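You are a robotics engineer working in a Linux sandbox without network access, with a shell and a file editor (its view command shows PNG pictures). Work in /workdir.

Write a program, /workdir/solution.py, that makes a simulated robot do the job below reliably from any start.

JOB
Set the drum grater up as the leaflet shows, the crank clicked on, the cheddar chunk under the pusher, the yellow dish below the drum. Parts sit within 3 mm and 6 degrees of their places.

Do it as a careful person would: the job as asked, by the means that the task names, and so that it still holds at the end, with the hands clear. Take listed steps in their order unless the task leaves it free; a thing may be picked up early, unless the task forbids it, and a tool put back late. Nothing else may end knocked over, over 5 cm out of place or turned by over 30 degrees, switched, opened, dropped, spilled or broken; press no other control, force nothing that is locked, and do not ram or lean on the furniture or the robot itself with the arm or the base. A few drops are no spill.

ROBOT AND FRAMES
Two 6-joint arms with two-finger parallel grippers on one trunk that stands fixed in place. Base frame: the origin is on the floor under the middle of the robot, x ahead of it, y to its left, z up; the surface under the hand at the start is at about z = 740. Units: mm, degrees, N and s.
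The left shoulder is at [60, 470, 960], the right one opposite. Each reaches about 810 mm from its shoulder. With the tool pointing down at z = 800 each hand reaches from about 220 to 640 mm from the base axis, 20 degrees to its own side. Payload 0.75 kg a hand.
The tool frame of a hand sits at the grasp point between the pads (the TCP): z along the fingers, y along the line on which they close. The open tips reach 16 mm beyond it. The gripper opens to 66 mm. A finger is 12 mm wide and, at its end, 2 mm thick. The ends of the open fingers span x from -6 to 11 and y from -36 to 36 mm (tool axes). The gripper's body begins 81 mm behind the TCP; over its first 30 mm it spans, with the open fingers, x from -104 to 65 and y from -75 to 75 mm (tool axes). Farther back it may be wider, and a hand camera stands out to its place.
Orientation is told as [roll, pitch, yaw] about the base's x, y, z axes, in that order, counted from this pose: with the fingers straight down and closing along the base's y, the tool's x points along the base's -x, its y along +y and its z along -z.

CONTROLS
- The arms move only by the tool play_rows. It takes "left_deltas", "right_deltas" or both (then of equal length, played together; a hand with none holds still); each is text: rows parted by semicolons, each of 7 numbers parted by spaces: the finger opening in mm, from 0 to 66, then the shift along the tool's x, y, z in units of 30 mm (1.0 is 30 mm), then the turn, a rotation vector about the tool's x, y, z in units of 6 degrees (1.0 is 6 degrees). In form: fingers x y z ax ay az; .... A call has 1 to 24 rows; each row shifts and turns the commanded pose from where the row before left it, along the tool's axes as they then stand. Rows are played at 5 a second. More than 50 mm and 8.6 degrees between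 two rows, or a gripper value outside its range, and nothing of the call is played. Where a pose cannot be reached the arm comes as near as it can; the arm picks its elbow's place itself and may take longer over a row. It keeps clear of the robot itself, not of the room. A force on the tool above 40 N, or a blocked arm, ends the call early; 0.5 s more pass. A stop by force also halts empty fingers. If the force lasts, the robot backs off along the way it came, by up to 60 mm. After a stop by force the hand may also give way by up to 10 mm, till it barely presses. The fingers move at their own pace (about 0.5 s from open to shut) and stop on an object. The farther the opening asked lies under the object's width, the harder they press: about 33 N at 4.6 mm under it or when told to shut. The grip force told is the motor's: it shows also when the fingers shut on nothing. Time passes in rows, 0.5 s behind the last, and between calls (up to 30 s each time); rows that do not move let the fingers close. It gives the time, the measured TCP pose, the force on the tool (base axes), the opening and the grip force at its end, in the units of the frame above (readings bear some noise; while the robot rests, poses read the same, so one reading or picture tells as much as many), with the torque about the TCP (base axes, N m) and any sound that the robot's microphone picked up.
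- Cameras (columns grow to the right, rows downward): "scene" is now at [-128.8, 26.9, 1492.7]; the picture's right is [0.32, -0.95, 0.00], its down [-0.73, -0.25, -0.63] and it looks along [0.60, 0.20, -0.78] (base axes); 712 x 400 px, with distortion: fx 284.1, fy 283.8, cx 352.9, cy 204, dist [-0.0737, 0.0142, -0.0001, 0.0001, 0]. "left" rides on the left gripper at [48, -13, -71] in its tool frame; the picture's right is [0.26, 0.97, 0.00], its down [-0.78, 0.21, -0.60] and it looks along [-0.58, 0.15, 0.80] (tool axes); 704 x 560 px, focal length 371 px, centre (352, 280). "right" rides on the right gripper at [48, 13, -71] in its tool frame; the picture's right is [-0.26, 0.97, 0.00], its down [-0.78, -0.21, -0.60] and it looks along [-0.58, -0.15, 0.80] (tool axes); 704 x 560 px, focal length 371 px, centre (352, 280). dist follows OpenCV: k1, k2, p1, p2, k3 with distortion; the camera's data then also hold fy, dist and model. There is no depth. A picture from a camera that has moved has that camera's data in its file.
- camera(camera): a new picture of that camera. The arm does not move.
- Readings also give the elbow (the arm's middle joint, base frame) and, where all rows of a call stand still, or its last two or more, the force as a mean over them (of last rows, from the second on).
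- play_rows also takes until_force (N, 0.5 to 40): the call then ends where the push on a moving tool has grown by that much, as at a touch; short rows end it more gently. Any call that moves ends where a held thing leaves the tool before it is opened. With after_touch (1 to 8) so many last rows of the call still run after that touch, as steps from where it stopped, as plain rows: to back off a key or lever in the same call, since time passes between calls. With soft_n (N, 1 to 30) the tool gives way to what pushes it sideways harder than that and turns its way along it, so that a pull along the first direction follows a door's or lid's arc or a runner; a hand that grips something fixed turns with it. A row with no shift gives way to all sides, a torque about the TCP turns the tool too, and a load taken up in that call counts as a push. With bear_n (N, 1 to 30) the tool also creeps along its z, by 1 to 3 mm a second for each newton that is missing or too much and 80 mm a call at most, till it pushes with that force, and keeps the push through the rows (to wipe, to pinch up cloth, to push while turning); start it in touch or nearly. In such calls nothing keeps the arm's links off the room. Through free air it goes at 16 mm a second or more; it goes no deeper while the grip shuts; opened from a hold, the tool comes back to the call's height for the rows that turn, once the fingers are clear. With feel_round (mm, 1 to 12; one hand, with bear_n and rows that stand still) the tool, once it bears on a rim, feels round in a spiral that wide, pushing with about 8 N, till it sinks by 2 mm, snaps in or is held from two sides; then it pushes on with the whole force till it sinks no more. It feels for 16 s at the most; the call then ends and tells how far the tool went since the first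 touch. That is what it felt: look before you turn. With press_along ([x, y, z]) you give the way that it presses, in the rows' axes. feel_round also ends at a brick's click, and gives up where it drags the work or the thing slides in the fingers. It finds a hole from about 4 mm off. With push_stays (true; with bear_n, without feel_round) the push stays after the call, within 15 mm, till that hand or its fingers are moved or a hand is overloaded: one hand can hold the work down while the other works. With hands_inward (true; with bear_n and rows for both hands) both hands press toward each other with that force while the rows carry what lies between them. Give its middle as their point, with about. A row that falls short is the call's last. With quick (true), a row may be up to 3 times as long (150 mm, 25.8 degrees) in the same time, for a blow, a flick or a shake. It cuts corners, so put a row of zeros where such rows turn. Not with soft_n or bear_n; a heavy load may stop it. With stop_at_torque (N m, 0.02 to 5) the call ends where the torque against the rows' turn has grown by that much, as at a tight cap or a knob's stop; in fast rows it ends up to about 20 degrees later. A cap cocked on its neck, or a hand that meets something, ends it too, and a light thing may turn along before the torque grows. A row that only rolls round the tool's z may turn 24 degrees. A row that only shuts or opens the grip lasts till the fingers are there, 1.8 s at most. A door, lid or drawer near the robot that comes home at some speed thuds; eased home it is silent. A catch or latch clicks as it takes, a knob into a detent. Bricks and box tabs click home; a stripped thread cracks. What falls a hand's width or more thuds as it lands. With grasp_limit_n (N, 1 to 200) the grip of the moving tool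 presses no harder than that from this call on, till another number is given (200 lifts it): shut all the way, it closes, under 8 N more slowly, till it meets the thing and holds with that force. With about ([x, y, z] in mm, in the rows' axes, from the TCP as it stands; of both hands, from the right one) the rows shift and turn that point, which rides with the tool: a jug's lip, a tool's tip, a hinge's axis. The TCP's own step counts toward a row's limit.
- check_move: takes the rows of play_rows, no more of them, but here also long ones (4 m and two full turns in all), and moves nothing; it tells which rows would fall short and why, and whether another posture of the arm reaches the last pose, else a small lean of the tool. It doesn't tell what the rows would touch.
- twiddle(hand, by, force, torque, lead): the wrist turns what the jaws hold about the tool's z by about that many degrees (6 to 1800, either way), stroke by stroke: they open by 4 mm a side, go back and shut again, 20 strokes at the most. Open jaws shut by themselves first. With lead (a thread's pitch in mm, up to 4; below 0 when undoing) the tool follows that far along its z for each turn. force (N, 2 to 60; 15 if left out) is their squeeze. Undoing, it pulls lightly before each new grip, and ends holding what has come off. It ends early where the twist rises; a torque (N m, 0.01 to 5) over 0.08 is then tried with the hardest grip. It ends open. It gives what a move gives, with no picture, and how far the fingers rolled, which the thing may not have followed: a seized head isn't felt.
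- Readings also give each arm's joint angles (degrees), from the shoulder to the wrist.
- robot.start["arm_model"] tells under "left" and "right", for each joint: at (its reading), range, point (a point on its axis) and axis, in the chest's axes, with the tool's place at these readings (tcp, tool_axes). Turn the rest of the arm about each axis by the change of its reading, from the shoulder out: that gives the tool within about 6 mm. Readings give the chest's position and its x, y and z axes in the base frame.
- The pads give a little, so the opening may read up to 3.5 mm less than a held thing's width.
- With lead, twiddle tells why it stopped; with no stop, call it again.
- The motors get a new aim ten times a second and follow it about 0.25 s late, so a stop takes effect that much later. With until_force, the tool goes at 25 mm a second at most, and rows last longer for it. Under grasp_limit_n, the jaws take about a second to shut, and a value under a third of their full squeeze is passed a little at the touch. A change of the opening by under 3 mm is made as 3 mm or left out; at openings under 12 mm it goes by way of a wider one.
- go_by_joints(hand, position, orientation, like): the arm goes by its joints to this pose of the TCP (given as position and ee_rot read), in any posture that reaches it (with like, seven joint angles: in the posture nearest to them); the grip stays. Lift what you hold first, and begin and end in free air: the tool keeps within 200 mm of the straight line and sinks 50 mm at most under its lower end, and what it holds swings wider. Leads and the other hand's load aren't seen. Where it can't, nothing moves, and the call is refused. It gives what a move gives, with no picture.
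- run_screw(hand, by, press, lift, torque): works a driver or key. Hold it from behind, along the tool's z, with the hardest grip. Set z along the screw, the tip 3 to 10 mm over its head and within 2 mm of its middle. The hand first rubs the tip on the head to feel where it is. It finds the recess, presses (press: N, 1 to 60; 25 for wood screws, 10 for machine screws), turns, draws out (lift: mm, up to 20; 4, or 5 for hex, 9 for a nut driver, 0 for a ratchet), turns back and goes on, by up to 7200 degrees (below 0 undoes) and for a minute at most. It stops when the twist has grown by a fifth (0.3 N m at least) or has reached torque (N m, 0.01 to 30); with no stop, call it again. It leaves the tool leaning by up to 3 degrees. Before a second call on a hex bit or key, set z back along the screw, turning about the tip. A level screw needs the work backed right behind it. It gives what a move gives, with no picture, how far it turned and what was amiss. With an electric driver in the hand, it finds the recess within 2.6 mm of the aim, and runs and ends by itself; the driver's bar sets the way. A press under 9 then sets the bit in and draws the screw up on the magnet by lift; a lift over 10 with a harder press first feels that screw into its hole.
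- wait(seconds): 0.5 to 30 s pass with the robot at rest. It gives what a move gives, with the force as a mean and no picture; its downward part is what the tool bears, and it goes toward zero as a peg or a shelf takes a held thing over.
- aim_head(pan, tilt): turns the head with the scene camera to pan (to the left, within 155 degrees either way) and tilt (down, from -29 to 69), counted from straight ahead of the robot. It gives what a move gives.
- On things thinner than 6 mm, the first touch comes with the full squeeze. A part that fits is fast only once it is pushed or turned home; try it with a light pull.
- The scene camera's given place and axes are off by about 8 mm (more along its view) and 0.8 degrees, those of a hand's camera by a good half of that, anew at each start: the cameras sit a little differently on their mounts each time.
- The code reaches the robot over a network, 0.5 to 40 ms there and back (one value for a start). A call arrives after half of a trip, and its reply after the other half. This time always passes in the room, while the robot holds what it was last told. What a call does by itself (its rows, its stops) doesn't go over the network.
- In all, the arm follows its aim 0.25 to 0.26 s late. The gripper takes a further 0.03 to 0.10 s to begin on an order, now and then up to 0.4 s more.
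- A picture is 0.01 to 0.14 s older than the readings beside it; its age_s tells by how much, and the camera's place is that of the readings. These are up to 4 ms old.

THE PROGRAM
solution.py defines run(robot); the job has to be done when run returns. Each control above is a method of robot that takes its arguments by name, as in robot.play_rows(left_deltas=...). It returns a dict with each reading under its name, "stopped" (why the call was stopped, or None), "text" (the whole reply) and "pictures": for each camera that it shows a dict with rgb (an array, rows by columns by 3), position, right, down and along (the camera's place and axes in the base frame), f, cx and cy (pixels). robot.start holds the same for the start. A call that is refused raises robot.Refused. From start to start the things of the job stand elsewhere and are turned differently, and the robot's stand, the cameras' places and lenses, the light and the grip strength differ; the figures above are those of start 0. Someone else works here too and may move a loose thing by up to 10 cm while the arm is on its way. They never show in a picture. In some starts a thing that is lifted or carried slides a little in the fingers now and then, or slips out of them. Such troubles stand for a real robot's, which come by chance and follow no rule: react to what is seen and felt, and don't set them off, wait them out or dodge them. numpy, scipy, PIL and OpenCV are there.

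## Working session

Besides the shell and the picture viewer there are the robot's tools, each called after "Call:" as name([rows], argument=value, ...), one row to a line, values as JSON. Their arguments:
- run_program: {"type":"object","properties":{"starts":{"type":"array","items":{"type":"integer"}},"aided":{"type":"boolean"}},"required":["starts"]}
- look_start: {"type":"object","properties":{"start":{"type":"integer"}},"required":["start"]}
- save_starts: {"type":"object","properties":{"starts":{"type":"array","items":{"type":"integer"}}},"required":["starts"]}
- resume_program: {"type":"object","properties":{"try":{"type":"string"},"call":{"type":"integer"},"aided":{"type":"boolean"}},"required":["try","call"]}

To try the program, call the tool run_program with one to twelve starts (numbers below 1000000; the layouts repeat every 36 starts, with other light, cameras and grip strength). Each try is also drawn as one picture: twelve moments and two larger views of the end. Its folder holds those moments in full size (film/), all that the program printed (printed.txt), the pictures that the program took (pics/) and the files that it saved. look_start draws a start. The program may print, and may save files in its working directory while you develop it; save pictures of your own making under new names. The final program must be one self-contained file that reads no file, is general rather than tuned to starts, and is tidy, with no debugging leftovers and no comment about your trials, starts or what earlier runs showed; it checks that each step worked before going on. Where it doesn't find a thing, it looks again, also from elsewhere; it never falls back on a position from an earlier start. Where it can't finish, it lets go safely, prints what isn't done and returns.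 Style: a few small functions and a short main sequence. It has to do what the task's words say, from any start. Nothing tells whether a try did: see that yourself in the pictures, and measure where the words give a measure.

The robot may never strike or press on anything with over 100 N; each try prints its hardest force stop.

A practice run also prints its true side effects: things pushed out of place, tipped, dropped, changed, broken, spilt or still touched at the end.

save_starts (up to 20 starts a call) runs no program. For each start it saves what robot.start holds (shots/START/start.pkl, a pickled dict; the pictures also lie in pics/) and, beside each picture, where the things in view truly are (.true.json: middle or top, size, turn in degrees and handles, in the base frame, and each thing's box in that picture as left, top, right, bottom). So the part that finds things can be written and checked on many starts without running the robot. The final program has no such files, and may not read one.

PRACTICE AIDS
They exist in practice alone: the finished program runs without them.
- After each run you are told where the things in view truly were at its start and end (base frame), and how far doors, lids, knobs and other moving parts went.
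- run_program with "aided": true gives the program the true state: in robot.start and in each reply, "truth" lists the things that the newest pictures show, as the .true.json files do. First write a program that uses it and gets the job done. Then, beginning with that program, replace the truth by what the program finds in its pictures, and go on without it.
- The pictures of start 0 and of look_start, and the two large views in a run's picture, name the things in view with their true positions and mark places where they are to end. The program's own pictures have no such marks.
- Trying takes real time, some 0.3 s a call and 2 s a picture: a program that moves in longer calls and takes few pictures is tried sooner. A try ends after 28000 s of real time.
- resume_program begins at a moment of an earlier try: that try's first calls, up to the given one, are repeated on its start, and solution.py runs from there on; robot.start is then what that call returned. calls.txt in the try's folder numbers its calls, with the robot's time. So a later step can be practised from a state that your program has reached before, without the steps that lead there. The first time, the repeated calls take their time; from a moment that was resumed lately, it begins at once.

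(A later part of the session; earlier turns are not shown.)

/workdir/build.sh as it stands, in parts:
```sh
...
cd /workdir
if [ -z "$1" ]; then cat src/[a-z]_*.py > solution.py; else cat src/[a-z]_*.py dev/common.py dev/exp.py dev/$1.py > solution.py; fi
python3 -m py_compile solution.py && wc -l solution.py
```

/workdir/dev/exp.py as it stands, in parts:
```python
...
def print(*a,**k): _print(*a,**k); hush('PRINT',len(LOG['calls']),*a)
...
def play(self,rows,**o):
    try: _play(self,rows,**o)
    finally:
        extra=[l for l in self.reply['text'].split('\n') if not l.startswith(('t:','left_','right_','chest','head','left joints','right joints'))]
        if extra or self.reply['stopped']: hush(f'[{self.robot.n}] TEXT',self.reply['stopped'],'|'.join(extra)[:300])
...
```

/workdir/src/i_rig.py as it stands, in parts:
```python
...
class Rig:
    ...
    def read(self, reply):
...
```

```bash
cd /workdir && cat src/m_*.py src/z_*.py dev/common.py
```

```text
# ---------------------------------------------------------------------------------------------------------------- steps

KNOB = shift(68.2, 0, 37)
HANGING = SEATS["drum"].pose @ SEATS["crank"].pose


def fit(rig, name):
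    fitting = fetch(rig, name)
    fitting.line_up()
    fitting.insert(within=4.5 if name == "dish" else 2.5)
    fitting.let_go()
    check_seat(rig, name, fitting.side)


def fit_housing(rig, name):
    """Makes sure which end of the housing is the open one, and sets it on the column."""
    housing = rig.world.pose(name)
    ends = placed(housing, grid([-41, 41], np.arange(-18, 19, 6), np.arange(37, 74, 6)))
    read_turn(rig, name, ends, housing[:3, 1:3].T)
    fit(rig, name)


def read_shaft(rig):
    drum = rig.world.pose("drum")
    read_turn(rig, "drum", placed(drum, grid([-5, 0, 5], [-5, 0, 5], [111])), drum[:3, :2].T)


def fit_drum(rig, name):
    """Sees how the square shaft stands, so that the crank can hang down, and slides the drum in."""
    read_shaft(rig)
    fit(rig, name)


def hold_drum(rig, busy):
    """Pinches the drum's rim with the hand that is not busy."""
    world, grasps = rig.world, grasps_of("drum")
    move = plan_guide(world, "drum", grasps[grasps.seats], world.pose("drum")[None, None], np.zeros(1), busy)
    seat = world.nearest_seat("drum")
    pinch(rig, "drum", move.side, move.grasp)
    world.take("drum", move.side, move.grasp)
    world.shake()
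    world.hold_to("drum", "housing", seat.pose, [0.5, 0.5, 2, 0.5, 0.5, 5])
    look(rig, move.side, "drum")
    return Fitting(rig, "drum", move.side, seat)


def press_together(rig, *fittings):
    """Presses the crank and the drum toward each other, harder and harder, till the crank clicks."""
    force = 2
    while not rig.clicked and force < 42:
        force += 5
        rig.play({fitting.side: fitting.brace(force + np.array([-3, -1, 0, 0, 0])) for fitting in fittings})
    rig.play({fitting.side: fitting.brace(np.linspace(force, 0, 6)) for fitting in fittings})
    if not rig.clicked:
        raise Trouble("the crank did not click")


def click_crank(rig, name):
    """Sets the crank on the drum's shaft and presses it home against the other hand."""
    read_shaft(rig)
    crank = fetch(rig, name, [shaft_side(rig.world.pose("base"))])
    crank.line_up()
    crank.backing = hold_drum(rig, crank.side)
    look(rig, crank.side, "housing", "drum", name)
    crank.insert(within=6)
    press_together(rig, crank, crank.backing)
    crank.let_go()
    crank.backing.let_go()
    check_seat(rig, name, crank.side)


def crank_angle(world):
    """How far the crank is from hanging straight down."""
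    turned = inv(HANGING) @ world.pose("crank", "housing")
    return np.degrees(np.arctan2(turned[1, 0], turned[0, 0]))


def turn_crank(rig):
    """Leads the knob round, loosely held, till the crank hangs down."""
    world, angle = rig.world, crank_angle(rig.world)

    def knob_at(angles):
        return world.pose("housing") @ HANGING @ turn(z=angles) @ KNOB @ turn(z=-angles)

    grasps = approaches(round_pinches(np.eye(4), 22, 7))
    ways = np.linspace([angle, angle - 360 * np.sign(angle)], 0, 7).T
    move = plan_guide(world, "crank", grasps[grasps.pose[:, 2, 2] < -0.4], knob_at(ways), abs(ways[:, 0]) / 30)
    side, start = move.side, ways[move.index, 0]
    park(rig, other(side))
    pinch(rig, "crank", side, replace(move.grasp, pose=world.pose("room", "crank") @ knob_at(angle) @ move.grasp.pose), 5)
    tools = knob_at(np.linspace(start, 0, int(abs(start) / 4) + 3)) @ move.grasp.pose
    rig.follow(side, world.joints_for(side, tools))
    rig.settle(side, tools[-1], 0.8, 3)
    world.frames["drum"].rest = world.frames["drum"].rest @ turn(z=-angle)
    world.shake()
    withdraw(rig, side)
    watch(rig, side, world.points("crank", 100), "housing", "crank")


STEPS = {"housing": fit_housing, "drum": fit_drum, "crank": click_crank}


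def empty_hand(rig, side):
    """Lets go of what a hand holds: in its seat if it is home, else on the table."""
    world, name = rig.world, rig.world.held_by(side)
    if name is None:
        return withdraw(rig, side)
    if name == "base":
        return release_base(rig, side)
    with suppress(Trouble):
        check_hold(rig, side)
    if world.held_by(side) is None:
        return withdraw(rig, side)
    fitting = Fitting(rig, name, side, world.nearest_seat(name))
    if apart(fitting.tool(fitting.gap()), world.pose(side))[0] < 10:
        if fitting.gap() < 2.5 and (name != "crank" or rig.clicked):
            return fitting.let_go()
        if fitting.gap() < fitting.seat.depth + 9:
            fitting.draw_out()
    set_aside(rig, name, stack_on(world.pose("base")).items())


def empty_hands(rig):
    for side in sorted(rig.grasps, key=lambda side: rig.world.held_by(side) != "drum"):
        empty_hand(rig, side)
        park(rig, side)


def clear_for(rig, name, moved):
    """Sets aside a part that may keep the hands from taking the named one or bringing it to its seat; gives its name."""
    world, stack = rig.world, stack_on(rig.world.pose("base"))
    free = first_grasps(world, name, Obstacles(world, [name]), None)[1].min() < np.inf
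    places = [MIDDLE, stack[name][:3, 3]] if free else [world.points(name, 50).mean(0)]
    return make_room(rig, stack.items(), neighbours(world, places, [name, *moved]) + [name] * (name in world.loose))


def finished(world):
    return not world.undone and abs(crank_angle(world)) <= 3


def assemble(rig):
    """Takes the leaflet's steps that are left, in their order."""
    world, moved = rig.world, []
    for _ in range(24):
        if world.sits("crank") and abs(crank_angle(world)) > 3:
            turn_crank(rig)
        elif not world.undone:
            return
        else:
            name = world.undone[0]
            try:
                STEPS.get(name, fit)(rig, name)
                moved = []
            except Stuck:
                if rig.grasps:
                    empty_hands(rig)
                else:
                    moved.append(clear_for(rig, name, moved))
    raise Trouble("the steps do not come to an end")


# ----------------------------------------------------------------------------------------------------------------- main

def give_up(rig):
    """Lets go of whatever the hands hold, takes them clear and tells what is not done."""
    with suppress(Trouble):
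        empty_hands(rig)
        park(rig, *SIDES)
    print("Not done:", ", ".join(rig.world.undone) or "the last check")


def set_up_grater(rig):
    """Looks the table over and does what is left to do, till a look shows the job done; gives whether it did."""
    for _ in range(16):
        try:
            empty_hands(rig)
            survey(rig)
            if finished(rig.world):
                return True
            if not rig.world.sits("column"):
                prepare(rig)
            assemble(rig)
        except Trouble as trouble:
            print(f"Looking again: {trouble}.")
    return False


def run(robot):
    rig = Rig(robot)
    for side in SIDES:
        rig.world.calibrate_mount(side, rig.picture(side, robot.start["pictures"][side]))
    if not set_up_grater(rig):
        give_up(rig)
# ===== DEV =====
import pickle, time, traceback, sys
np.set_printoptions(precision=2,suppress=True,linewidth=200)
NAMES={'grater base':'base','grater housing':'housing','shredding drum':'drum','grater column':'column','cheddar chunk':'cheddar','food pusher':'pusher','feed chute':'chute','yellow dish':'dish','grater crank':'crank'}
def truthpose(t):
    n=NAMES[t['name']]; c=np.array(t['centre'])
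    if n=='crank': return shift(*c)@turn(z=t['yaw'])@turn(x=t['tilt'])@shift(-33.5,0,-23)
    return shift(c[0],c[1],740)@turn(z=t['yaw'])
LOG=dict(calls=[],pics=[],tracks=[],marks=[],truth={})
def snap(w): return dict({k:(v.copy() if hasattr(v,'copy') else v) for k,v in w.__dict__.items() if k not in('frames','fixtures','margins')},margins=w.margins,frames={n:(f.parent,f.slot,f.rest.copy(),f.error.copy()) for n,f in w.frames.items()})
def unsnap(w,s):
    w.__dict__.update({k:(v.copy() if hasattr(v,'copy') else v) for k,v in s.items()}); w.frames={n:Frame(*f) for n,f in s['frames'].items()}; return w
class Spy:
    def __init__(s,robot): s.r=robot; s.start=robot.start; s.Refused=robot.Refused; s.n=0; s.note(robot.start)
    def note(s,r):
        for t in r.get('truth') or []: LOG['truth'][t['name']]=t
    def __getattr__(s,name):
        def call(**kw):
            s.n+=1; r=getattr(s.r,name)(**kw); s.note(r)
            LOG['calls'].append((s.n,name,kw,{k:v for k,v in r.items() if k!='pictures'}))
            if r.get('pictures'): s.shot={c:{k:v for k,v in p.items() if k!='rgb'} for c,p in r['pictures'].items()}
            return r
        return call
_picture=Rig.picture
def picture(self,camera,shot=None):
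    p=_picture(self,camera,shot); p.n=self.robot.n if shot is None else 0
    LOG['pics'].append(dict(n=p.n,camera=camera,shot=self.robot.shot[camera] if shot is None else {k:v for k,v in shot.items() if k!='rgb'},world=snap(self.world))); p.k=len(LOG['pics'])-1
    return p
Rig.picture=picture
_track=World.track
def track(self,name,pic,*a,**k):
    q=_track(self,name,pic,*a,**k); LOG['tracks'].append((pic.k,name,q,self.pose(name,pic.camera))); return q
World.track=track
def mark(rig,label):
    LOG['marks'].append(dict(label=label,n=rig.robot.n,world=snap(rig.world),fixtures=rig.world.fixtures.astype(np.float32),arms={h:dict(a.__dict__) for h,a in rig.arms.items()},grasps={h:vars(g) for h,g in rig.grasps.items()},clicked=rig.clicked))
    hush(f"[{rig.robot.n} t={rig.reply['t']:.0f}] == {label}")
def restore(rig,run,label):
    import glob
    m=[m for m in pickle.load(open(glob.glob(f'/workdir/runs/{run}*')[-1]+'/log.pkl','rb'))['marks'] if m['label']==label or m['n']==label][-1]
    unsnap(rig.world,m['world']); rig.world.fixtures=m['fixtures'].astype(float); rig.grasps={h:Grasp(**g) for h,g in m['grasps'].items()}; rig.clicked=m['clicked']
    for h in SIDES: rig.arms[h].__dict__.update(m['arms'][h])
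    rig.robot.n=m['n']
main_run=run
def run(robot):
    spy=Spy(robot); t=time.process_time()
    try: dev(spy)
    except Exception: traceback.print_exc(file=sys.stdout)
    finally: LOG['cpu']=time.process_time()-t; pickle.dump(LOG,open('log.pkl','wb'))
def resume(robot,run,label):
    rig=Rig(robot); restore(rig,run,label); return rig
```

```bash
cd /workdir && python3 - <<'E'
import re
s=open('dev/exp.py').read()
s=s.replace("if not l.startswith(('t:',","if 'stops so far' not in l and not l.startswith(('t:',")
open('dev/exp.py','w').write(s)
E
cat say.py; python3 say.py 029_start74 -s | grep -v 'stops so far' | cut -c1-190 | head -230
```

```text
import sys,pickle,glob
L=pickle.load(open(glob.glob(f'/workdir/runs/{sys.argv[1]}*')[-1]+'/log.pkl','rb'))
S=L.get('say',[]); a=sys.argv[2:]
if a and a[0]=='-s': S=[s for s in S if 'stroke' not in s]; a=a[1:]
if a: S=S[slice(*[int(x) if x else None for x in a[0].split(':')])]
print('\n'.join(S))
parts {'base': ('roo', 534, 134, 740), 'housing': ('roo', 548, 320, 740), 'dish': ('roo', 323, 350, 740), 'drum': ('roo', 384, 138, 740), 'crank': ('roo', 514, -46, 753), 'cheddar': ('roo', 
[24 t=70] == survey
plan crank right 12 tilt 18 17 w 9.0 sk 0 at 39.5 8.9 4.5 to [ 589. -197.  752.]
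 [35] hold crank True 7.8 q0.89 -1.5 -0.1 1.3 -0.1 -0.3 0.1
 [39] hold crank True 7.8 q0.88 -1.6 -0.1 1.6 0.1 -0.0 0.0
[44 t=127] == down
plan cheddar right 480 tilt 30 29 w 30 sk 0 at -0.9 0.0 40.6 to [ 470. -144.  740.]
 [54] hold cheddar True 29.6 q0.82 1.0 0.3 0.4 0.2 0.4 0.3
 [56] hold cheddar True 29.6 q0.85 0.9 0.3 0.3 0.2 0.7 0.2
[61 t=158] == down
guide base left 7 tilt 30 sk 0
PRINT 73 Looking again: stopped in row 12 (left hand): the force on the tool passed its limit at 40 N (the readings are from after the stop); the commanded pose is now the measured one.
parts {'base': ('roo', 552, 112, 740), 'housing': ('roo', 512, 394, 740), 'dish': ('roo', 323, 350, 740), 'drum': ('roo', 384, 138, 740), 'crank': ('roo', 590, -196, 752), 'cheddar': ('roo',
[99 t=254] == survey
guide base left 7 tilt 44 sk 0
dragged 53.4 -22.4 -0.2 0.1 0.0 7.7
[114 t=288] == dragged
plan column left 0 tilt 29 29 w 26 sk 0 at 4.6 0.0 59.0 to [552. 103. 756.]
 [126] hold column True 24.8 q0.72 -0.4 0.0 0.5 0.2 0.2 -0.1
 [130] hold column True 24.8 q0.83 -0.7 -0.0 0.8 0.3 0.3 -0.1
[130 t=322] == fetched column
 [135] lined 1.9 -1.8 33.8 -0.9 -0.9 -0.1 sd 0.5 0.9 0.3 0.8 0.4 0.4
 [146] hold column True 24.8 q0.97 -0.9 -0.3 0.7 1.0 -0.4 0.5
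 [150] seated column -0.0 0.0 -0.8 -0.1 -0.1 -0.0
[150 t=352] == column
  turn housing lead 33
plan housing left 0 tilt 45 44 w 41.6 sk 0 at 2.8 -0.0 100.1 to [552. 103. 810.]
 [164] hold housing True 41.6 q0.99 0.7 -0.1 -0.6 0.1 -0.1 0.0
 [167] hold housing True 41.6 q0.99 0.7 -0.1 -0.4 0.2 0.4 -0.3
[167 t=386] == fetched housing
 [172] lined -0.9 -0.9 30.7 -0.3 0.3 0.4 sd 0.3 0.6 0.3 0.4 0.3 0.4
 [181] hold housing True 41.6 q0.99 0.5 0.1 -0.7 -0.1 -0.0 -0.4
 [185] seated housing -0.0 -0.0 0.4 -0.1 -0.1 0.0
[185 t=412] == housing
  turn drum lead 11
  turn drum lead 13
  turn drum lead 22
plan drum left 118 tilt 44 44 w 55.6 sk 0 at 6.1 3.5 70.8 to [313. -17. 768.]
 [203] hold drum True 54.8 q0.76 -0.2 -0.0 0.2 0.1 -0.3 0.2
 [206] hold drum True 54.8 q0.91 -0.4 -0.0 0.2 -0.2 -0.8 0.2
[211 t=470] == down
plan drum right 1 tilt 22 47 w 55.6 sk 0 at 7.4 7.4 4.3 to [559.  49. 866.]
 [221] hold drum True 54.4 q0.71 1.1 0.0 0.3 0.1 0.2 0.2
 [223] hold drum True 54.4 q0.73 0.2 0.1 0.3 -0.0 -0.1 0.0
[223 t=494] == fetched drum
 [227] lined -0.4 0.6 -84.4 -0.2 0.2 0.2 sd 0.5 0.5 0.3 0.3 0.3 1.0
 [249] hold drum True 54.4 q0.73 0.9 0.0 0.6 0.1 1.4 0.2
 [253] seated drum 0.0 -0.3 -0.1 0.0 0.1 -0.1
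[253 t=554] == drum
  turn drum lead 82
plan crank right 29 tilt 17 17 w 18.9 sk 0 at 5.5 13.9 9.4 to [391. -28. 752.]
 [271] hold crank True 18.0 q0.88 0.9 -0.2 0.3 -0.2 -0.6 1.0
 [273] hold crank True 18.0 q0.80 1.0 -0.1 0.2 0.2 -0.0 1.3
[278 t=606] == down
plan crank left 20 tilt 41 45 w 22.0 sk 0 at 68.2 4.2 42.5 to [372. -28. 740.]
 [291] hold crank True 20.4 q0.82 0.1 -0.1 -1.0 0.8 -0.2 -0.4
 [293] hold crank True 20.4 q0.96 0.2 -0.1 -1.0 0.7 -1.0 -0.4
[298 t=643] == down
plan crank left 2 tilt 14 85 w 24.2 sk 0 at -0.8 -0.0 20.5 to [547. 144. 865.]
 [308] hold crank True 22.8 q0.95 0.9 0.1 -0.2 0.5 0.2 0.5
 [312] hold crank True 22.8 q0.92 1.1 0.0 -0.5 0.5 0.5 0.3
[312 t=672] == fetched crank
 [317] lined -0.0 -2.5 21.8 -0.3 0.8 0.3 sd 0.4 0.4 0.2 0.4 0.3 1.5
guide drum right 0 tilt 65 sk 0
 [340] hold crank True 22.8 q0.94 0.9 0.0 -0.3 0.6 0.1 0.2
PRINT 358 Looking again: cannot make out the crank.
parts {'base': ('roo', 558, 64, 740), 'housing': ('col', 553, 103, 811), 'dish': ('roo', 323, 350, 740), 'drum': ('hou', 560, 48, 865), 'crank': ('dru', 548, 139, 866), 'cheddar': ('roo', 47
[383 t=829] == survey
  turn drum lead 0
  turn drum lead 1
  turn drum lead 1
plan crank left 16 tilt 59 29 w 22.0 sk 0 at 69.8 -1.0 43.3 to [360. -27. 740.]
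PRINT 393 Looking again: the crank is not where it was.
parts {'base': ('roo', 558, 63, 740), 'housing': ('col', 553, 103, 811), 'dish': ('roo', 323, 350, 740), 'drum': ('hou', 560, 47, 866), 'crank': ('dru', 548, 139, 866), 'cheddar': ('roo', 47
[417 t=930] == survey
  turn drum lead 0
  turn drum lead 0
  turn drum lead 0
plan crank left 99 tilt 71 29 w 22.0 sk 0 at 66.6 1.0 43.3 to [346.  63. 740.]
PRINT 428 Looking again: the crank is not where it was.
parts {'base': ('roo', 558, 64, 740), 'housing': ('col', 553, 103, 811), 'dish': ('roo', 323, 350, 740), 'drum': ('hou', 560, 47, 866), 'crank': ('dru', 548, 139, 866), 'cheddar': ('roo', 47
[452 t=1040] == survey
  turn drum lead 0
  turn drum lead 0
  turn drum lead 0
plan crank left 32 tilt 60 30 w 22.0 sk 0 at 66.9 -1.3 43.3 to [401.  -0. 740.]
PRINT 463 Looking again: the crank is not where it was.
parts {'base': ('roo', 558, 64, 740), 'housing': ('col', 553, 102, 811), 'dish': ('roo', 323, 350, 740), 'drum': ('hou', 560, 47, 866), 'crank': ('dru', 549, 140, 866), 'cheddar': ('roo', 47
[487 t=1148] == survey
  turn drum lead 0
  turn drum lead 0
  turn drum lead 0
plan crank left 15 tilt 44 45 w 22.0 sk 0 at 72.3 -1.1 42.5 to [361. -27. 740.]
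PRINT 500 Looking again: the crank is not where it was.
parts {'base': ('roo', 558, 63, 740), 'housing': ('col', 553, 102, 811), 'dish': ('roo', 323, 350, 740), 'drum': ('hou', 560, 47, 866), 'crank': ('dru', 548, 140, 865), 'cheddar': ('roo', 47
[526 t=1260] == survey
  turn drum lead 0
  turn drum lead 0
  turn drum lead 1
plan crank left 15 tilt 48 45 w 22.0 sk 0 at 67.1 4.1 42.5 to [361. -27. 740.]
PRINT 537 Looking again: the crank is not where it was.
parts {'base': ('roo', 558, 64, 740), 'housing': ('col', 553, 103, 811), 'dish': ('roo', 323, 350, 740), 'drum': ('hou', 560, 47, 866), 'crank': ('dru', 548, 140, 865), 'cheddar': ('roo', 47
[561 t=1366] == survey
  turn drum lead 0
  turn drum lead 0
  turn drum lead 0
plan crank left 40 tilt 55 45 w 22.0 sk 0 at 64.0 0.0 42.5 to [385.  35. 740.]
PRINT 572 Looking again: the crank is not where it was.
parts {'base': ('roo', 558, 64, 740), 'housing': ('col', 553, 102, 811), 'dish': ('roo', 323, 349, 740), 'drum': ('hou', 560, 47, 866), 'crank': ('dru', 549, 140, 865), 'cheddar': ('roo', 47
[596 t=1474] == survey
  turn drum lead 0
  turn drum lead 0
  turn drum lead 0
plan crank left 3 tilt 88 16 w 24.2 sk 0 at -7.0 0.0 17.0 to [548. 143. 865.]
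 [615] hold crank False 23.6 q0.70 -1.6 -0.3 11.0 -0.1 -7.8 -0.7
plan crank left 3 tilt 95 23 w 24.2 sk 0 at -16.9 0.3 20.7 to [548. 145. 865.]
 [619] hold crank True 23.2 q0.49 -0.2 -0.2 11.6 -0.2 -3.7 -0.6
[619 t=1532] == fetched crank
PRINT 629 Looking again: cannot make out the drum and the crank.
 [630] hold crank False 23.2 q0.64 -13.1 -0.1 11.4 -0.2 -12.4 -0.5
PRINT 630 Looking again: no way to take the crank and bring it there.
 [631] hold crank True 23.2 q0.42 -12.9 -0.1 11.4 -0.2 -11.7 -0.6
PRINT 631 Looking again: no way to take the crank and bring it there.
 [632] hold crank True 23.2 q0.38 -13.1 0.0 11.5 -0.3 -12.0 -0.7
PRINT 632 Looking again: no way to take the crank and bring it there.
 [633] hold crank True 23.2 q0.38 -13.2 0.1 11.4 -0.4 -12.4 -0.5
PRINT 633 Looking again: no way to take the crank and bring it there.
 [634] hold crank True 23.2 q0.40 -13.2 0.1 11.5 -0.6 -12.4 -0.5
PRINT 634 Looking again: no way to take the crank and bring it there.
 [635] hold crank True 23.2 q0.75 -13.2 0.2 11.4 -0.7 -12.4 -0.4
PRINT 635 Looking again: no way to take the crank and bring it there.
 [636] hold crank True 23.2 q0.42 -13.2 0.2 11.5 -0.7 -12.4 -0.3
PRINT 636 Looking again: no way to take the crank and bring it there.
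 [637] hold crank True 23.2 q0.77 -13.2 0.2 11.5 -0.8 -12.4 -0.2
PRINT 637 Not done: crank, cheddar, chute, pusher, dish
```

```bash
cd /workdir && cat show.py lib.py; python3 say.py 029_start74 | grep -v 'stops so far' | awk '/\[317\]/,/PRINT 358/' | cut -c1-200; python3 - <<'E'
import pickle
L=pickle.load(open('runs/029_start74/log.pkl','rb'))
for n,name,kw,r in L['calls']:
    if 338<=n<=360: print(n,name,kw.get('camera',''),[l for l in r['text'].split('\n') if 'sound' in l or 'click' in l or 'snap' in l], r.get('left_force'),r.get('right_force'),r.get('left_finger_gap'),r.get('right_finger_gap'))
for k,p in enumerate(L['pics']):
    if 338<=p['n']<=360: print(p['n'],p['camera'],[(t[1],None if t[2] is None else round(t[2],2)) for t in L['tracks'] if t[0]==k and t[1] in('crank','drum','housing')])
E
```

```text
# show.py run n1,n2,... [part to centre on|-] [size] [cols] [raw]
from lib import *
r=sys.argv[1]; L=loadlog(r); part=sys.argv[3] if len(sys.argv)>3 else '-'; size=int(sys.argv[4]) if len(sys.argv)>4 else 400; cols=int(sys.argv[5]) if len(sys.argv)>5 else 3
ns=[p['n'] for p in L['pics']]
if sys.argv[2]=='l':
    for k,p in enumerate(L['pics']): print(p['n'],p['camera'],' '.join(f'{n[:3]}{q:.2f}' for kk,n,q,_ in L['tracks'] if kk==k and q is not None))
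    sys.exit()
a=sys.argv[2]; sel=[k for k,n in enumerate(ns) if (int(a.split('-')[0])<=n<=int(a.split('-')[1]) if '-' in a else n in list(map(int,a.split(','))))]
ims=[]
for k in sel:
    w,pic=loadpic(r,L,k); Q={}
    for kk,n,q,v in L['tracks']:
        if kk==k: w.add_part(n,w.pose(pic.camera)@v,[0]*6); Q[n]=q
    if part=='-': sc=size/560; im=draw(w,pic,None if len(sys.argv)<7 else [''][:0] or None,sc) if len(sys.argv)<7 else cv2.resize(pic.rgb[...,::-1].copy(),None,fx=sc,fy=sc); c=None
    else:
        P=placed(w.pose(part,pic.camera),SHAPES[part].centre[None])[0]; rad=SHAPES[part].radius*1.25*pic.f/max(P[2],80); sc=min(size/2/rad,4); c=pic.project(P)*sc
        im=draw(w,pic,None,sc) if len(sys.argv)<7 else cv2.resize(pic.rgb[...,::-1].copy(),None,fx=sc,fy=sc,interpolation=cv2.INTER_CUBIC)
    up=w.pose(pic.camera)[2,:2]; ang=np.degrees(np.arctan2(up[0],-up[1]))
    if c is None: c=np.array(im.shape[1::-1])/2; ang=np.round(ang/180)*180; out=im.shape[1::-1]
    else: out=(size,size)
    M=cv2.getRotationMatrix2D(tuple(map(float,c)),float(ang),1); M[:,2]+=np.array(out)/2-c; im=cv2.warpAffine(im,M,out)
    cv2.putText(im,f"{pic.n} {pic.camera[0]} "+' '.join(f'{n[:3]}{q:.2f}' for n,q in Q.items() if q is not None and (part=='-' or n in(part,SEATS.get(part,SEATS['dish']).host))),(4,14),0,.45,(0,255,0),1,cv2.LINE_AA); ims.append(im)
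sheet(ims,cols)
import glob,time,pickle,json,sys,os
for _f in sorted(glob.glob('/workdir/src/[a-y]_*.py')): exec(compile(open(_f).read(),_f,'exec'))
np.set_printoptions(precision=2,suppress=True,linewidth=200)
NAMES={'grater base':'base','grater housing':'housing','shredding drum':'drum','grater column':'column','cheddar chunk':'cheddar','food pusher':'pusher','feed chute':'chute','yellow dish':'dish','grater crank':'crank'}
def truthpose(t):
    n=NAMES[t['name']]; c=np.array(t['centre'])
    if n=='crank': return shift(*c)@turn(z=t['yaw'])@turn(x=t['tilt'])@shift(-33.5,0,-23)
    return shift(c[0],c[1],740)@turn(z=t['yaw'])
def rtool(r,h):
    M=shift(*r[h+'_position']); M[:3,:3]=Rotation.from_euler('xyz',r[h+'_ee_rot'],degrees=True).as_matrix()@np.diag([-1.,1,-1]); return M
def rq(r): return {h:inverse(inv(SHOULDERS[h])@rtool(r,h)) for h in SIDES},{h:r[h+'_finger_gap'] for h in SIDES}
def campose(p): return axes(p['right'],p['down'],p['along'],p['position'])
def draw(world,pic,names=None,sc=1,rot=False):
    im=cv2.resize(pic.rgb[...,::-1].copy(),None,fx=sc,fy=sc,interpolation=cv2.INTER_CUBIC)
    for n in names or world.parts:
        v=world.pose(n,pic.camera); p,d=world.edges_in(pic,n,v,250)
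        for u in pic.project(placed(v,p)): cv2.circle(im,tuple(np.round(((u+.5)*sc-.5)*16).astype(int)),12,(255,0,255),-1,cv2.LINE_AA,4)
    return im[::-1,::-1].copy() if rot else im
def layout(s):
    th={}
    for c in ('scene','left','right'):
        for t in json.load(open(f'/workdir/shots/{s}/pics/000_{c}.true.json'))['things']: th[t['name']]=t
    return th
def unsnap(w,s):
    w.__dict__.update({k:(v.copy() if hasattr(v,'copy') else v) for k,v in s.items()}); w.frames={n:Frame(*f) for n,f in s['frames'].items()}; return w
def rundir(r): return glob.glob(f'/workdir/runs/{r}*')[-1] if '/' not in r else r
def loadlog(r): return pickle.load(open(rundir(r)+'/log.pkl','rb'))
def loadpic(r,L,k):
    p=L['pics'][k]; w=unsnap(World(),p['world']); rgb=cv2.imread(picfile(r,L,k))[...,::-1].copy()
    pic=Picture(p['camera']+' camera',dict(p['shot'],rgb=rgb),w.joints,w.gaps); pic.n=p['n']; return w,pic
def sheet(ims,cols,out='/workdir/v/a.png'):
    H=max(i.shape[0] for i in ims);W=max(i.shape[1] for i in ims);rows=-(-len(ims)//cols); o=np.zeros((H*rows,W*cols,3),np.uint8)
    for k,i in enumerate(ims): o[k//cols*H:k//cols*H+i.shape[0],k%cols*W:k%cols*W+i.shape[1]]=i
    cv2.imwrite(out,o)
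def picfile(r,L,k):
    p=L['pics'][k]
    if p['n']==0: return f"{rundir(r)}/pics/000_{p['camera']}.png"
    F=sorted([f for f in glob.glob(rundir(r)+'/pics/*.png') if not f.split('/')[-1].startswith('000')],key=lambda f:int(f.split('/')[-1].split('_')[0]))
    return F[k-len(L['pics'])]
def survey(r,n=9):
    """fresh world (mounts calibrated) + overview pictures + truth of a logged run"""
    L=loadlog(r); w=World(); pics=[]
    for k in range(n):
        p=L['pics'][k]; s=p['world']; rgb=cv2.imread(picfile(r,L,k))[...,::-1].copy(); w.set_arms(s['joints'],s['gaps'])
        pic=Picture(p['camera']+' camera',dict(p['shot'],rgb=rgb),w.joints,w.gaps); pic.n=p['n']
        if p['camera']=='scene': w.frames['scene camera'].rest=campose(p['shot'])
        if p['n']==0: w.calibrate_mount(p['camera'],pic)
        else: pics.append(pic)
    return w,pics,layout(int(rundir(r).split('start')[-1])%36),L
SURVEYS=['010_start36','010_start37','010_start38','011_start51','011_start54','011_start59']
def calibrated(r):
    w,pics,th,L=survey(r)
    for n,t in th.items():
        if n in NAMES: w.add_part(NAMES[n],truthpose(t),[1]*6); w.stand(NAMES[n])
    for p in pics:
        w.set_arms(p.joints,p.gaps)
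        for n in w.parts: w.track(n,p)
    return w,pics,th,L
 [317] lined -0.0 -2.5 21.8 -0.3 0.8 0.3 sd 0.4 0.4 0.2 0.4 0.3 1.5
guide drum right 0 tilt 65 sk 0
  [335] stroke 11.6 F0: -0.3 0.3 11.6 0.0 0.3 -0.2 | 1.8 0.6 -1.5
  [336] stroke 6.6 F0: -0.2 -0.1 7.1 -0.0 -0.0 0.1 | 1.0 -0.2 -1.6
  [337] stroke 2.1 F0: -0.3 0.6 4.2 -0.2 0.0 -0.2 | 5.2 -0.1 -2.1
  [338] stroke -0.8 F2.5: -0.3 0.6 2.2 0.4 -0.5 -0.4 | 2.7 0.6 -2.2
  [339] stroke -1.0 F2.5: 0.1 2.2 1.8 -0.6 -0.3 0.4 | 2.2 1.1 -3.9
 [340] hold crank True 22.8 q0.94 0.9 0.0 -0.3 0.6 0.1 0.2
PRINT 358 Looking again: cannot make out the crank.
338 play_rows  [] [2.7, 0.6, -2.2] [-5.8, -7.0, 0.0] 22.8 54.8
339 play_rows  [] [2.2, 1.1, -3.9] [8.9, 6.2, -1.6] 22.8 54.8
340 camera left [] None None None None
341 play_rows  [] [0.0, 5.0, -2.4] [1.1, -5.8, -0.5] 22.8 54.8
342 play_rows  [] [5.9, 6.6, -4.2] [-0.7, -10.0, -0.4] 22.8 54.8
343 play_rows  [] [-2.2, 11.7, -2.3] [2.8, -10.2, -0.3] 22.8 54.8
344 play_rows  ['heard: snap'] [3.0, 14.4, -2.6] [8.9, -8.8, -1.9] 22.8 54.8
345 play_rows  [] [3.4, -1.0, -1.9] [-3.4, -1.7, -0.6] 22.8 54.8
346 play_rows  [] [-4.5, 0.6, -0.3] [-6.1, -4.2, 1.0] 39.8 54.8
347 play_rows  [] [-0.3, 1.2, -2.0] [-4.2, -4.0, -0.1] 39.8 54.8
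348 play_rows  [] [-1.3, 0.4, -1.4] [-8.6, -4.8, 1.1] 39.8 65.8
349 play_rows  [] [-2.6, -0.2, -1.1] [5.4, 3.3, -1.2] 39.8 65.8
350 camera right [] None None None None
351 camera left [] None None None None
352 play_rows  [] [3.1, -1.9, -0.5] [4.7, 3.5, -1.2] 65.8 65.8
353 camera left [] None None None None
354 play_rows  [] [0.9, -0.5, 2.4] [3.0, 1.5, -2.4] 65.8 65.8
355 play_rows  [] [1.8, -3.2, -2.7] [3.5, 1.7, -1.3] 65.8 65.8
356 camera left [] None None None None
357 play_rows  [] [-2.9, 5.0, 0.1] [2.3, 1.4, -0.9] 65.8 65.8
358 camera left [] None None None None
359 play_rows  [] [1.5, -1.0, 0.9] [1.8, 1.2, -1.5] 65.8 65.8
360 play_rows  [] [1.8, -0.9, 0.9] [8.6, 2.7, 3.4] 65.8 65.8
340 left [('crank', np.float32(0.94))]
350 right [('drum', np.float32(0.65)), ('crank', np.float32(0.43)), ('housing', np.float32(0.66))]
351 left [('drum', None), ('crank', np.float32(0.34)), ('housing', np.float32(0.77))]
353 left [('drum', None), ('crank', np.float32(0.36)), ('housing', np.float32(0.95))]
356 left [('drum', np.float32(0.97)), ('crank', np.float32(0.4)), ('housing', np.float32(0.94))]
358 left [('drum', np.float32(0.98)), ('crank', np.float32(0.36)), ('housing', np.float32(0.93))]
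```

```bash
cd /workdir && python3 show.py 029_start74 350-358 crank 400 3
```

```text
(no output)
```

View /workdir/v/a.png

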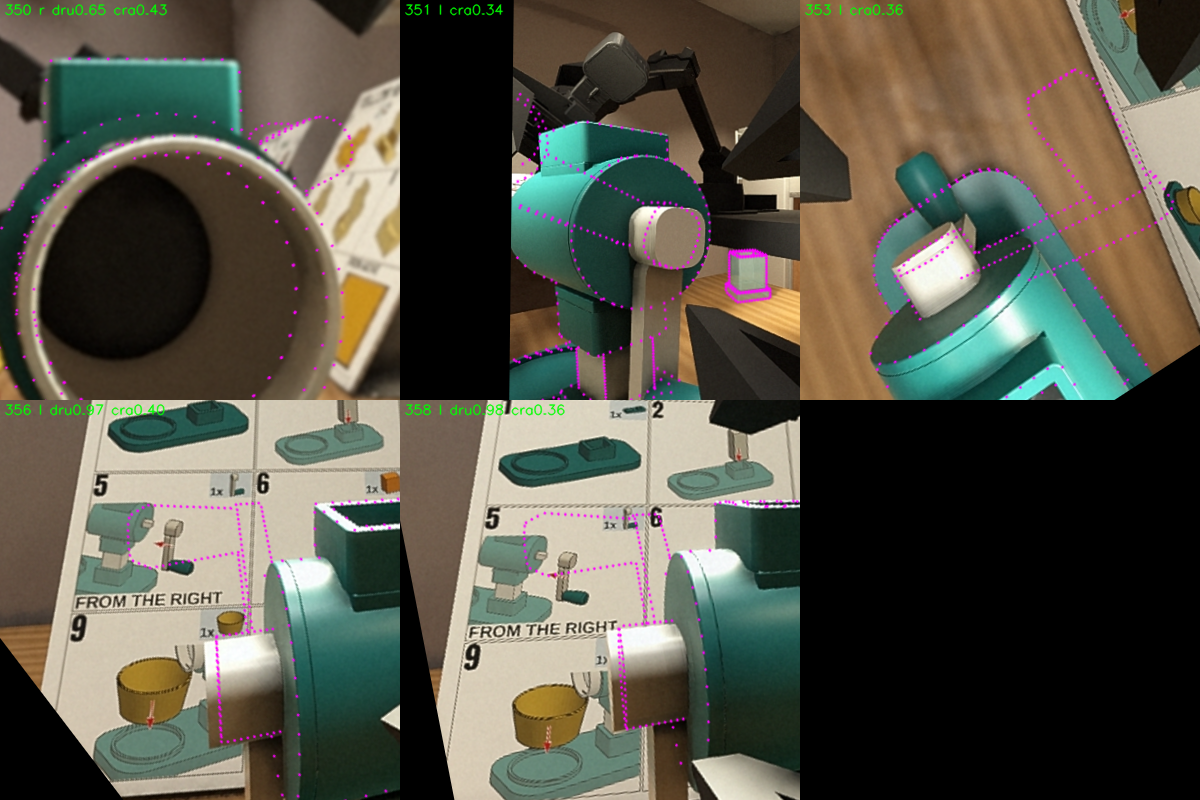

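```bash
cd /workdir && python3 say.py 029_start76 | grep -v 'stops so far' | cut -c1-150 | awk '/== drum/,0' | head -150
```

```text
[156 t=332] == drum
  turn drum lead 112
plan crank right 205 tilt 32 33 w 22.0 sk 0 at 68.2 6.3 26.9 to [552. -11. 752.]
[169] TEXT stopped in row 6 (right hand): the held thing left the tool; the commanded pose is now the measured one stopped in row 6 (right hand): the 
PRINT 169 Looking again: stopped in row 6 (right hand): the held thing left the tool; the commanded pose is now the measured one.
parts {'base': ('roo', 359, -61, 740), 'housing': ('col', 319, -60, 811), 'dish': ('roo', 313, 118, 740), 'drum': ('hou', 374, -61, 866), 'crank': ('r
[194 t=434] == survey
  turn drum lead 89
plan crank left 240 tilt 42 45 w 22.0 sk 0 at 68.2 8.5 38.2 to [442. 106. 740.]
 [206] hold crank True 20.6 q0.95 -0.2 0.2 0.5 0.3 0.1 0.4
 [209] hold crank True 20.6 q0.95 -0.1 0.2 0.4 0.5 0.5 0.3
[214 t=477] == down
plan crank left 44 tilt 15 15 w 22.0 sk 0 at 63.0 -0.0 41.9 to [428.  91. 740.]
PRINT 218 Looking again: the crank is not where it was.
parts {'base': ('roo', 359, -61, 740), 'housing': ('col', 319, -60, 811), 'dish': ('roo', 313, 118, 740), 'drum': ('hou', 374, -61, 866), 'crank': ('r
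[242 t=562] == survey
  turn drum lead 99
plan crank left 2 tilt 29 60 w 24.2 sk 0 at -6.6 -0.0 17.4 to [278. -60. 865.]
 [255] hold crank True 22.9 q0.94 -0.4 0.2 1.1 -0.2 -0.3 -0.6
 [258] hold crank True 22.9 q0.96 3.2 0.2 2.5 -0.5 -1.0 -0.5
[258 t=600] == fetched crank
 [262] lined -1.1 -0.7 19.0 -0.1 -1.8 0.3 sd 0.4 0.3 0.3 0.5 0.3 1.5
guide drum right 0 tilt 46 sk 0
  [276] stroke 10.9 F0: -0.5 1.1 10.9 0.4 0.0 0.2 | -0.6 0.7 -1.5
  [277] stroke 5.9 F0: -1.0 0.9 10.5 0.7 0.1 -0.1 | -1.4 5.0 0.9
  [278] stroke 5.5 F2.5: -0.5 -0.4 0.6 -0.0 0.6 0.4 | 0.4 -2.0 -1.8
 [279] hold crank True 23.1 q1.00 5.0 0.1 3.4 -0.6 1.0 -0.6
[283] TEXT None heard: snap
 [297] seated crank -0.1 0.0 0.2 0.2 0.0 -1.3
[297 t=662] == crank
plan cheddar left 0 tilt 29 29 w 38 sk 0 at -0.0 -6.1 37.6 to [319. -60. 894.]
 [308] hold cheddar True 37.6 q0.97 -0.0 -0.0 0.2 -0.4 0.4 -0.3
 [310] hold cheddar True 37.6 q0.95 0.4 -0.0 -0.4 -0.7 1.3 -0.4
[310 t=687] == fetched cheddar
 [314] lined -0.4 -4.1 25.9 -3.4 0.3 -0.1 sd 0.3 0.7 0.2 1.0 0.4 0.3
  [318] stroke 15.5 F0: 0.6 1.2 14.8 -0.1 -0.2 -0.4 | 1.0 -2.4 -2.0
  [319] stroke 9.8 F0: 0.4 1.2 9.0 -0.1 -0.2 -0.4 | 1.0 -1.7 -1.0
  [320] stroke 4.0 F0: 0.8 1.2 4.6 0.1 -0.1 -0.4 | -0.5 0.6 -1.9
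  [321] stroke -0.4 F0: 0.7 1.4 1.1 0.2 -0.1 -0.4 | -2.2 4.6 -1.7
  [322] stroke -1.0 F0: -0.2 1.6 1.2 0.3 -0.1 -0.2 | -1.0 2.3 -0.8
 [323] hold cheddar True 37.6 q0.95 -0.4 -0.1 -1.2 -0.6 -0.7 -0.1
PRINT 334 Looking again: cannot make out the cheddar.
parts {'base': ('roo', 359, -61, 740), 'housing': ('col', 320, -60, 811), 'dish': ('roo', 313, 118, 740), 'drum': ('hou', 374, -61, 866), 'crank': ('d
[358 t=802] == survey
plan chute right 0 tilt 29 30 w 48.9 sk 0 at 0.0 -0.6 51.0 to [319. -60. 900.]
 [369] hold chute True 47.9 q0.82 0.4 0.0 -0.5 0.0 -0.3 0.1
 [372] hold chute True 47.9 q0.88 0.7 -0.0 0.8 0.0 -3.6 0.1
[372 t=831] == fetched chute
 [376] lined 0.2 0.9 45.4 -0.1 0.0 0.1 sd 0.2 0.3 0.2 0.3 0.3 0.3
  [380] stroke 33.7 F0: -0.4 -1.2 34.9 -0.1 0.1 0.0 | 3.2 4.4 0.2
  [381] stroke 29.9 F0: 0.4 -0.8 32.0 -0.2 0.0 0.2 | 4.7 5.8 1.1
  [382] stroke 27.0 F2.5: -0.9 1.6 24.1 0.3 -0.0 0.2 | 3.3 1.8 -1.3
  [383] stroke 19.1 F0: -0.5 0.0 20.9 -0.2 0.0 -0.1 | -2.5 -1.8 -1.4
  [384] stroke 15.9 F0: -0.5 -2.0 20.5 -0.7 0.3 0.0 | 1.6 2.3 0.5
  [385] stroke 15.5 F2.5: 0.8 -1.8 20.1 -0.6 0.3 0.1 | -1.6 -1.2 0.8
  [386] stroke 15.1 F5: 1.3 -3.2 19.4 -0.7 0.2 0.2 | 1.2 2.5 1.9
 [387] hold chute True 47.9 q0.86 0.7 -0.1 1.1 -0.0 -3.4 0.3
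 [388] DRAWN OUT chute
  [395] stroke 29.7 F0: 0.9 2.0 26.8 0.3 -0.0 0.1 | -1.6 -2.4 -3.4
  [396] stroke 21.8 F0: 0.4 0.8 21.3 0.3 -0.0 0.2 | -2.0 -0.4 -1.1
  [397] stroke 16.3 F0: -1.0 -2.7 20.0 -0.7 0.2 -0.2 | 5.6 6.8 4.4
  [398] stroke 15.0 F2.5: 0.9 -2.7 19.5 -0.7 0.3 -0.2 | -1.0 -0.4 1.5
  [399] stroke 14.5 F5: 0.7 -3.1 19.3 -0.5 0.4 0.2 | 0.1 1.3 3.1
 [400] hold chute True 47.9 q0.86 0.8 -0.1 1.1 0.0 -3.3 0.3
 [401] DRAWN OUT chute
 [405] lined 1.0 0.7 44.3 0.0 0.1 0.4 sd 0.4 0.4 0.2 0.3 0.3 0.4
  [409] stroke 33.7 F0: -1.5 -0.6 34.2 -0.1 0.1 -0.3 | 1.8 2.6 -0.4
  [410] stroke 29.2 F0: -1.8 -1.2 30.4 -0.1 0.1 -0.5 | 2.5 3.5 0.6
  [411] stroke 25.4 F0: -1.2 -1.1 25.6 -0.1 0.1 -0.1 | -0.1 1.5 -1.7
  [412] stroke 20.6 F0: -1.0 -0.4 21.8 -0.1 0.1 -0.2 | -1.2 1.2 -1.1
  [413] stroke 16.8 F0: -1.6 -2.1 20.0 -0.7 0.3 -0.3 | 2.3 3.1 1.9
  [414] stroke 15.0 F2.5: -1.2 -2.0 19.7 -0.6 0.5 -0.1 | 1.0 2.0 1.7
  [415] stroke 14.7 F5: -0.1 -3.2 19.2 -0.9 0.2 -0.1 | -0.3 0.5 4.1
 [416] hold chute True 47.9 q0.87 0.8 -0.1 1.1 0.0 -3.6 0.3
 [417] DRAWN OUT chute
  [424] stroke 32.2 F0: -0.5 0.6 31.9 0.2 0.1 -0.0 | -0.4 0.0 -1.6
  [425] stroke 26.9 F0: 1.1 0.8 26.8 0.1 -0.1 0.1 | -1.4 -0.8 -1.5
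  [426] stroke 21.8 F0: 0.4 0.4 21.3 0.1 -0.1 0.1 | 1.5 1.9 -2.2
  [427] stroke 16.3 F0: -0.6 -1.7 19.8 -0.4 0.1 -0.2 | 3.2 4.0 2.5
  [428] stroke 14.8 F2.5: 0.1 -1.8 19.8 -0.5 0.3 -0.1 | 2.0 3.0 1.8
  [429] stroke 14.8 F5: 0.9 -1.9 19.7 -0.7 0.3 -0.2 | 1.2 2.0 3.3
 [430] hold chute True 47.9 q0.86 0.6 -0.1 1.2 0.0 -3.9 0.2
 [431] DRAWN OUT chute
 [435] lined 1.3 1.5 46.2 0.1 0.1 0.3 sd 0.4 0.4 0.2 0.3 0.3 0.4
  [440] stroke 34.9 F0: 0.6 1.2 34.5 0.4 -0.2 -0.1 | -3.1 -3.5 -3.4
  [441] stroke 29.5 F0: -0.5 0.0 30.4 -0.1 0.1 -0.4 | 2.7 3.9 0.7
  [442] stroke 25.4 F0: 0.6 0.1 25.7 0.2 -0.1 0.1 | 2.0 3.5 0.2
  [443] stroke 20.7 F0: 0.6 0.3 20.9 0.1 -0.1 -0.2 | 0.5 1.5 -1.4
  [444] stroke 15.9 F0: 0.1 -1.3 19.9 -0.4 0.1 -0.2 | -1.4 -1.4 1.5
  [445] stroke 14.9 F2.5: -0.4 -1.5 19.8 -0.4 0.1 0.0 | 1.4 1.4 2.3
  [446] stroke 14.8 F5: 0.0 -2.0 19.6 -0.5 0.2 -0.2 | 1.6 3.5 3.6
 [447] hold chute True 47.9 q0.86 0.7 -0.1 1.1 -0.1 -4.1 0.1
 [448] DRAWN OUT chute
  [452] stroke 33.4 F0: -0.2 0.4 33.4 0.1 0.0 0.2 | 0.6 1.1 -0.4
  [453] stroke 28.4 F0: -0.9 -0.6 29.3 -0.1 0.1 -0.0 | 3.4 3.9 -0.6
  [454] stroke 24.3 F0: -0.2 0.4 24.6 0.0 0.1 0.3 | 2.4 2.7 1.3
  [455] stroke 19.6 F0: 0.2 0.3 20.8 -0.1 0.1 0.0 | -0.9 -1.2 -1.6
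  [456] stroke 15.8 F0: -0.3 -2.0 20.0 -0.7 0.3 0.2 | 3.5 4.8 2.6
  [457] stroke 15.0 F2.5: 1.0 -3.0 19.7 -0.6 0.3 0.0 | 1.0 1.3 3.3
  [458] stroke 14.7 F5: 2.1 -1.7 19.6 -0.6 0.3 0.2 | -2.6 -2.0 0.7
 [459] hold chute True 47.9 q0.87 0.7 -0.1 1.1 -0.2 -4.2 0.1
 [460] DRAWN OUT chute
 [464] lined 0.5 -1.0 46.5 -0.1 0.0 0.0 sd 0.4 0.4 0.2 0.3 0.3 0.4
  [469] stroke 34.2 F0: -0.4 -0.2 35.0 -0.0 -0.1 -0.2 | 0.5 0.2 -1.8
  [470] stroke 30.0 F0: -0.1 -0.1 31.7 -0.1 0.1 0.2 | -0.6 -1.0 -1.8
  [471] stroke 26.7 F0: -0.1 -0.8 26.7 -0.1 -0.0 0.1 | 1.2 0.8 -0.5
  [472] stroke 21.7 F0: -0.3 -0.1 22.1 -0.0 -0.0 -0.2 | -1.6 -1.1 -1.4
  [473] stroke 17.1 F0: -0.1 -2.1 20.1 -0.6 0.1 0.2 | 0.7 1.4 0.8
  [474] stroke 15.1 F2.5: 0.8 -1.4 20.3 -0.6 0.1 0.1 | -0.2 0.3 -0.1
  [475] stroke 15.3 F5: 1.2 -2.3 19.7 -0.7 0.1 -0.1 | 1.9 2.9 2.8
 [476] hold chute True 47.9 q0.81 0.7 -0.2 0.9 -0.1 -4.5 0.1
 [477] DRAWN OUT chute
  [481] stroke 33.3 F0: -1.8 -0.2 33.4 -0.0 0.2 -0.0 | 1.7 1.2 -0.5
  [482] stroke 28.4 F0: -1.2 -0.5 28.9 -0.1 0.3 0.2 | -0.6 0.1 -3.4
  [483] stroke 23.9 F0: -1.3 -0.1 25.6 -0.0 0.2 0.1 | 2.2 0.4 -1.1
  [484] stroke 20.6 F0: 0.2 0.5 20.9 0.1 0.1 -0.1 | -3.1 -4.0 -2.5
  [485] stroke 15.9 F0: 0.4 -1.9 20.1 -0.6 0.2 0.2 | 0.6 1.3 0.9
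  [486] stroke 15.1 F2.5: 1.2 -2.5 19.7 -0.6 0.2 0.3 | -1.7 -1.3 0.8
  [487] stroke 14.7 F5: 1.2 -3.0 19.5 -0.5 0.3 0.3 | 2.4 3.0 2.9
 [488] hold chute True 47.9 q0.87 0.6 -0.2 1.1 -0.1 -4.5 0.1
 [489] DRAWN OUT chute
PRINT 489 Looking again: the chute does not go in.
 [490] hold chute True 47.9 q0.88 0.7 -0.2 1.0 -0.1 -4.4 0.1
plan chute right 54 tilt 25 25 w 48.9 sk 0 at 0.2 -1.4 52.3 to [ 290. -192.  740.]
 [494] hold chute True 47.9 q0.82 0.7 -0.2 0.9 -0.1 -4.3 0.1
[499 t=1091] == down
parts {'base': ('roo', 359, -61, 740), 'housing': ('col', 320, -61, 811), 'dish': ('roo', 313, 118, 740), 'drum': ('hou', 375, -62, 866), 'crank': ('d
[523 t=1160] == survey
PRINT 523 Looking again: no way to take the crank and bring it there.
parts {'base': ('roo', 359, -61, 740), 'housing': ('col', 319, -61, 811), 'dish': ('roo', 313, 118, 740), 'drum': ('hou', 375, -62, 866), 'crank': ('d
[545 t=1226] == survey
PRINT 545 Looking again: no way to take the crank and bring it there.
parts {'base': ('roo', 359, -61, 740), 'housing': ('col', 319, -61, 811), 'dish': ('roo', 313, 118, 740), 'drum': ('hou', 375, -62, 866), 'crank': ('d
[567 t=1290] == survey
PRINT 567 Looking again: no way to take the crank and bring it there.
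parts {'base': ('roo', 359, -61, 740), 'housing': ('col', 319, -60, 811), 'dish': ('roo', 313, 118, 740), 'drum': ('hou', 375, -62, 866), 'crank': ('d
[589 t=1355] == survey
PRINT 589 Looking again: no way to take the crank and bring it there.
parts {'base': ('roo', 359, -61, 740), 'housing': ('col', 320, -61, 811), 'dish': ('roo', 313, 118, 740), 'drum': ('hou', 375, -63, 866), 'crank': ('d
[611 t=1420] == survey
PRINT 611 Looking again: no way to take the crank and bring it there.
parts {'base': ('roo', 359, -61, 740), 'housing': ('col', 320, -61, 811), 'dish': ('roo', 313, 118, 740), 'drum': ('hou', 375, -62, 866), 'crank': ('d
[633 t=1484] == survey
PRINT 633 Looking again: no way to take the crank and bring it there.
parts {'base': ('roo', 359, -61, 740), 'housing': ('col', 320, -61, 811), 'dish': ('roo', 313, 118, 740), 'drum': ('hou', 375, -63, 866), 'crank': ('d
[655 t=1548] == survey
PRINT 655 Looking again: no way to take the crank and bring it there.
parts {'base': ('roo', 359, -61, 740), 'housing': ('col', 320, -61, 811), 'dish': ('roo', 313, 118, 740), 'drum': ('hou', 375, -62, 866), 'crank': ('d
[677 t=1613] == survey
PRINT 677 Looking again: no way to take the crank and bring it there.
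```

```bash
cd /workdir && python3 show.py 029_start76 314,315,323,326,327,329,331,334,376 cheddar 400 3
```

```text
(no output)
```

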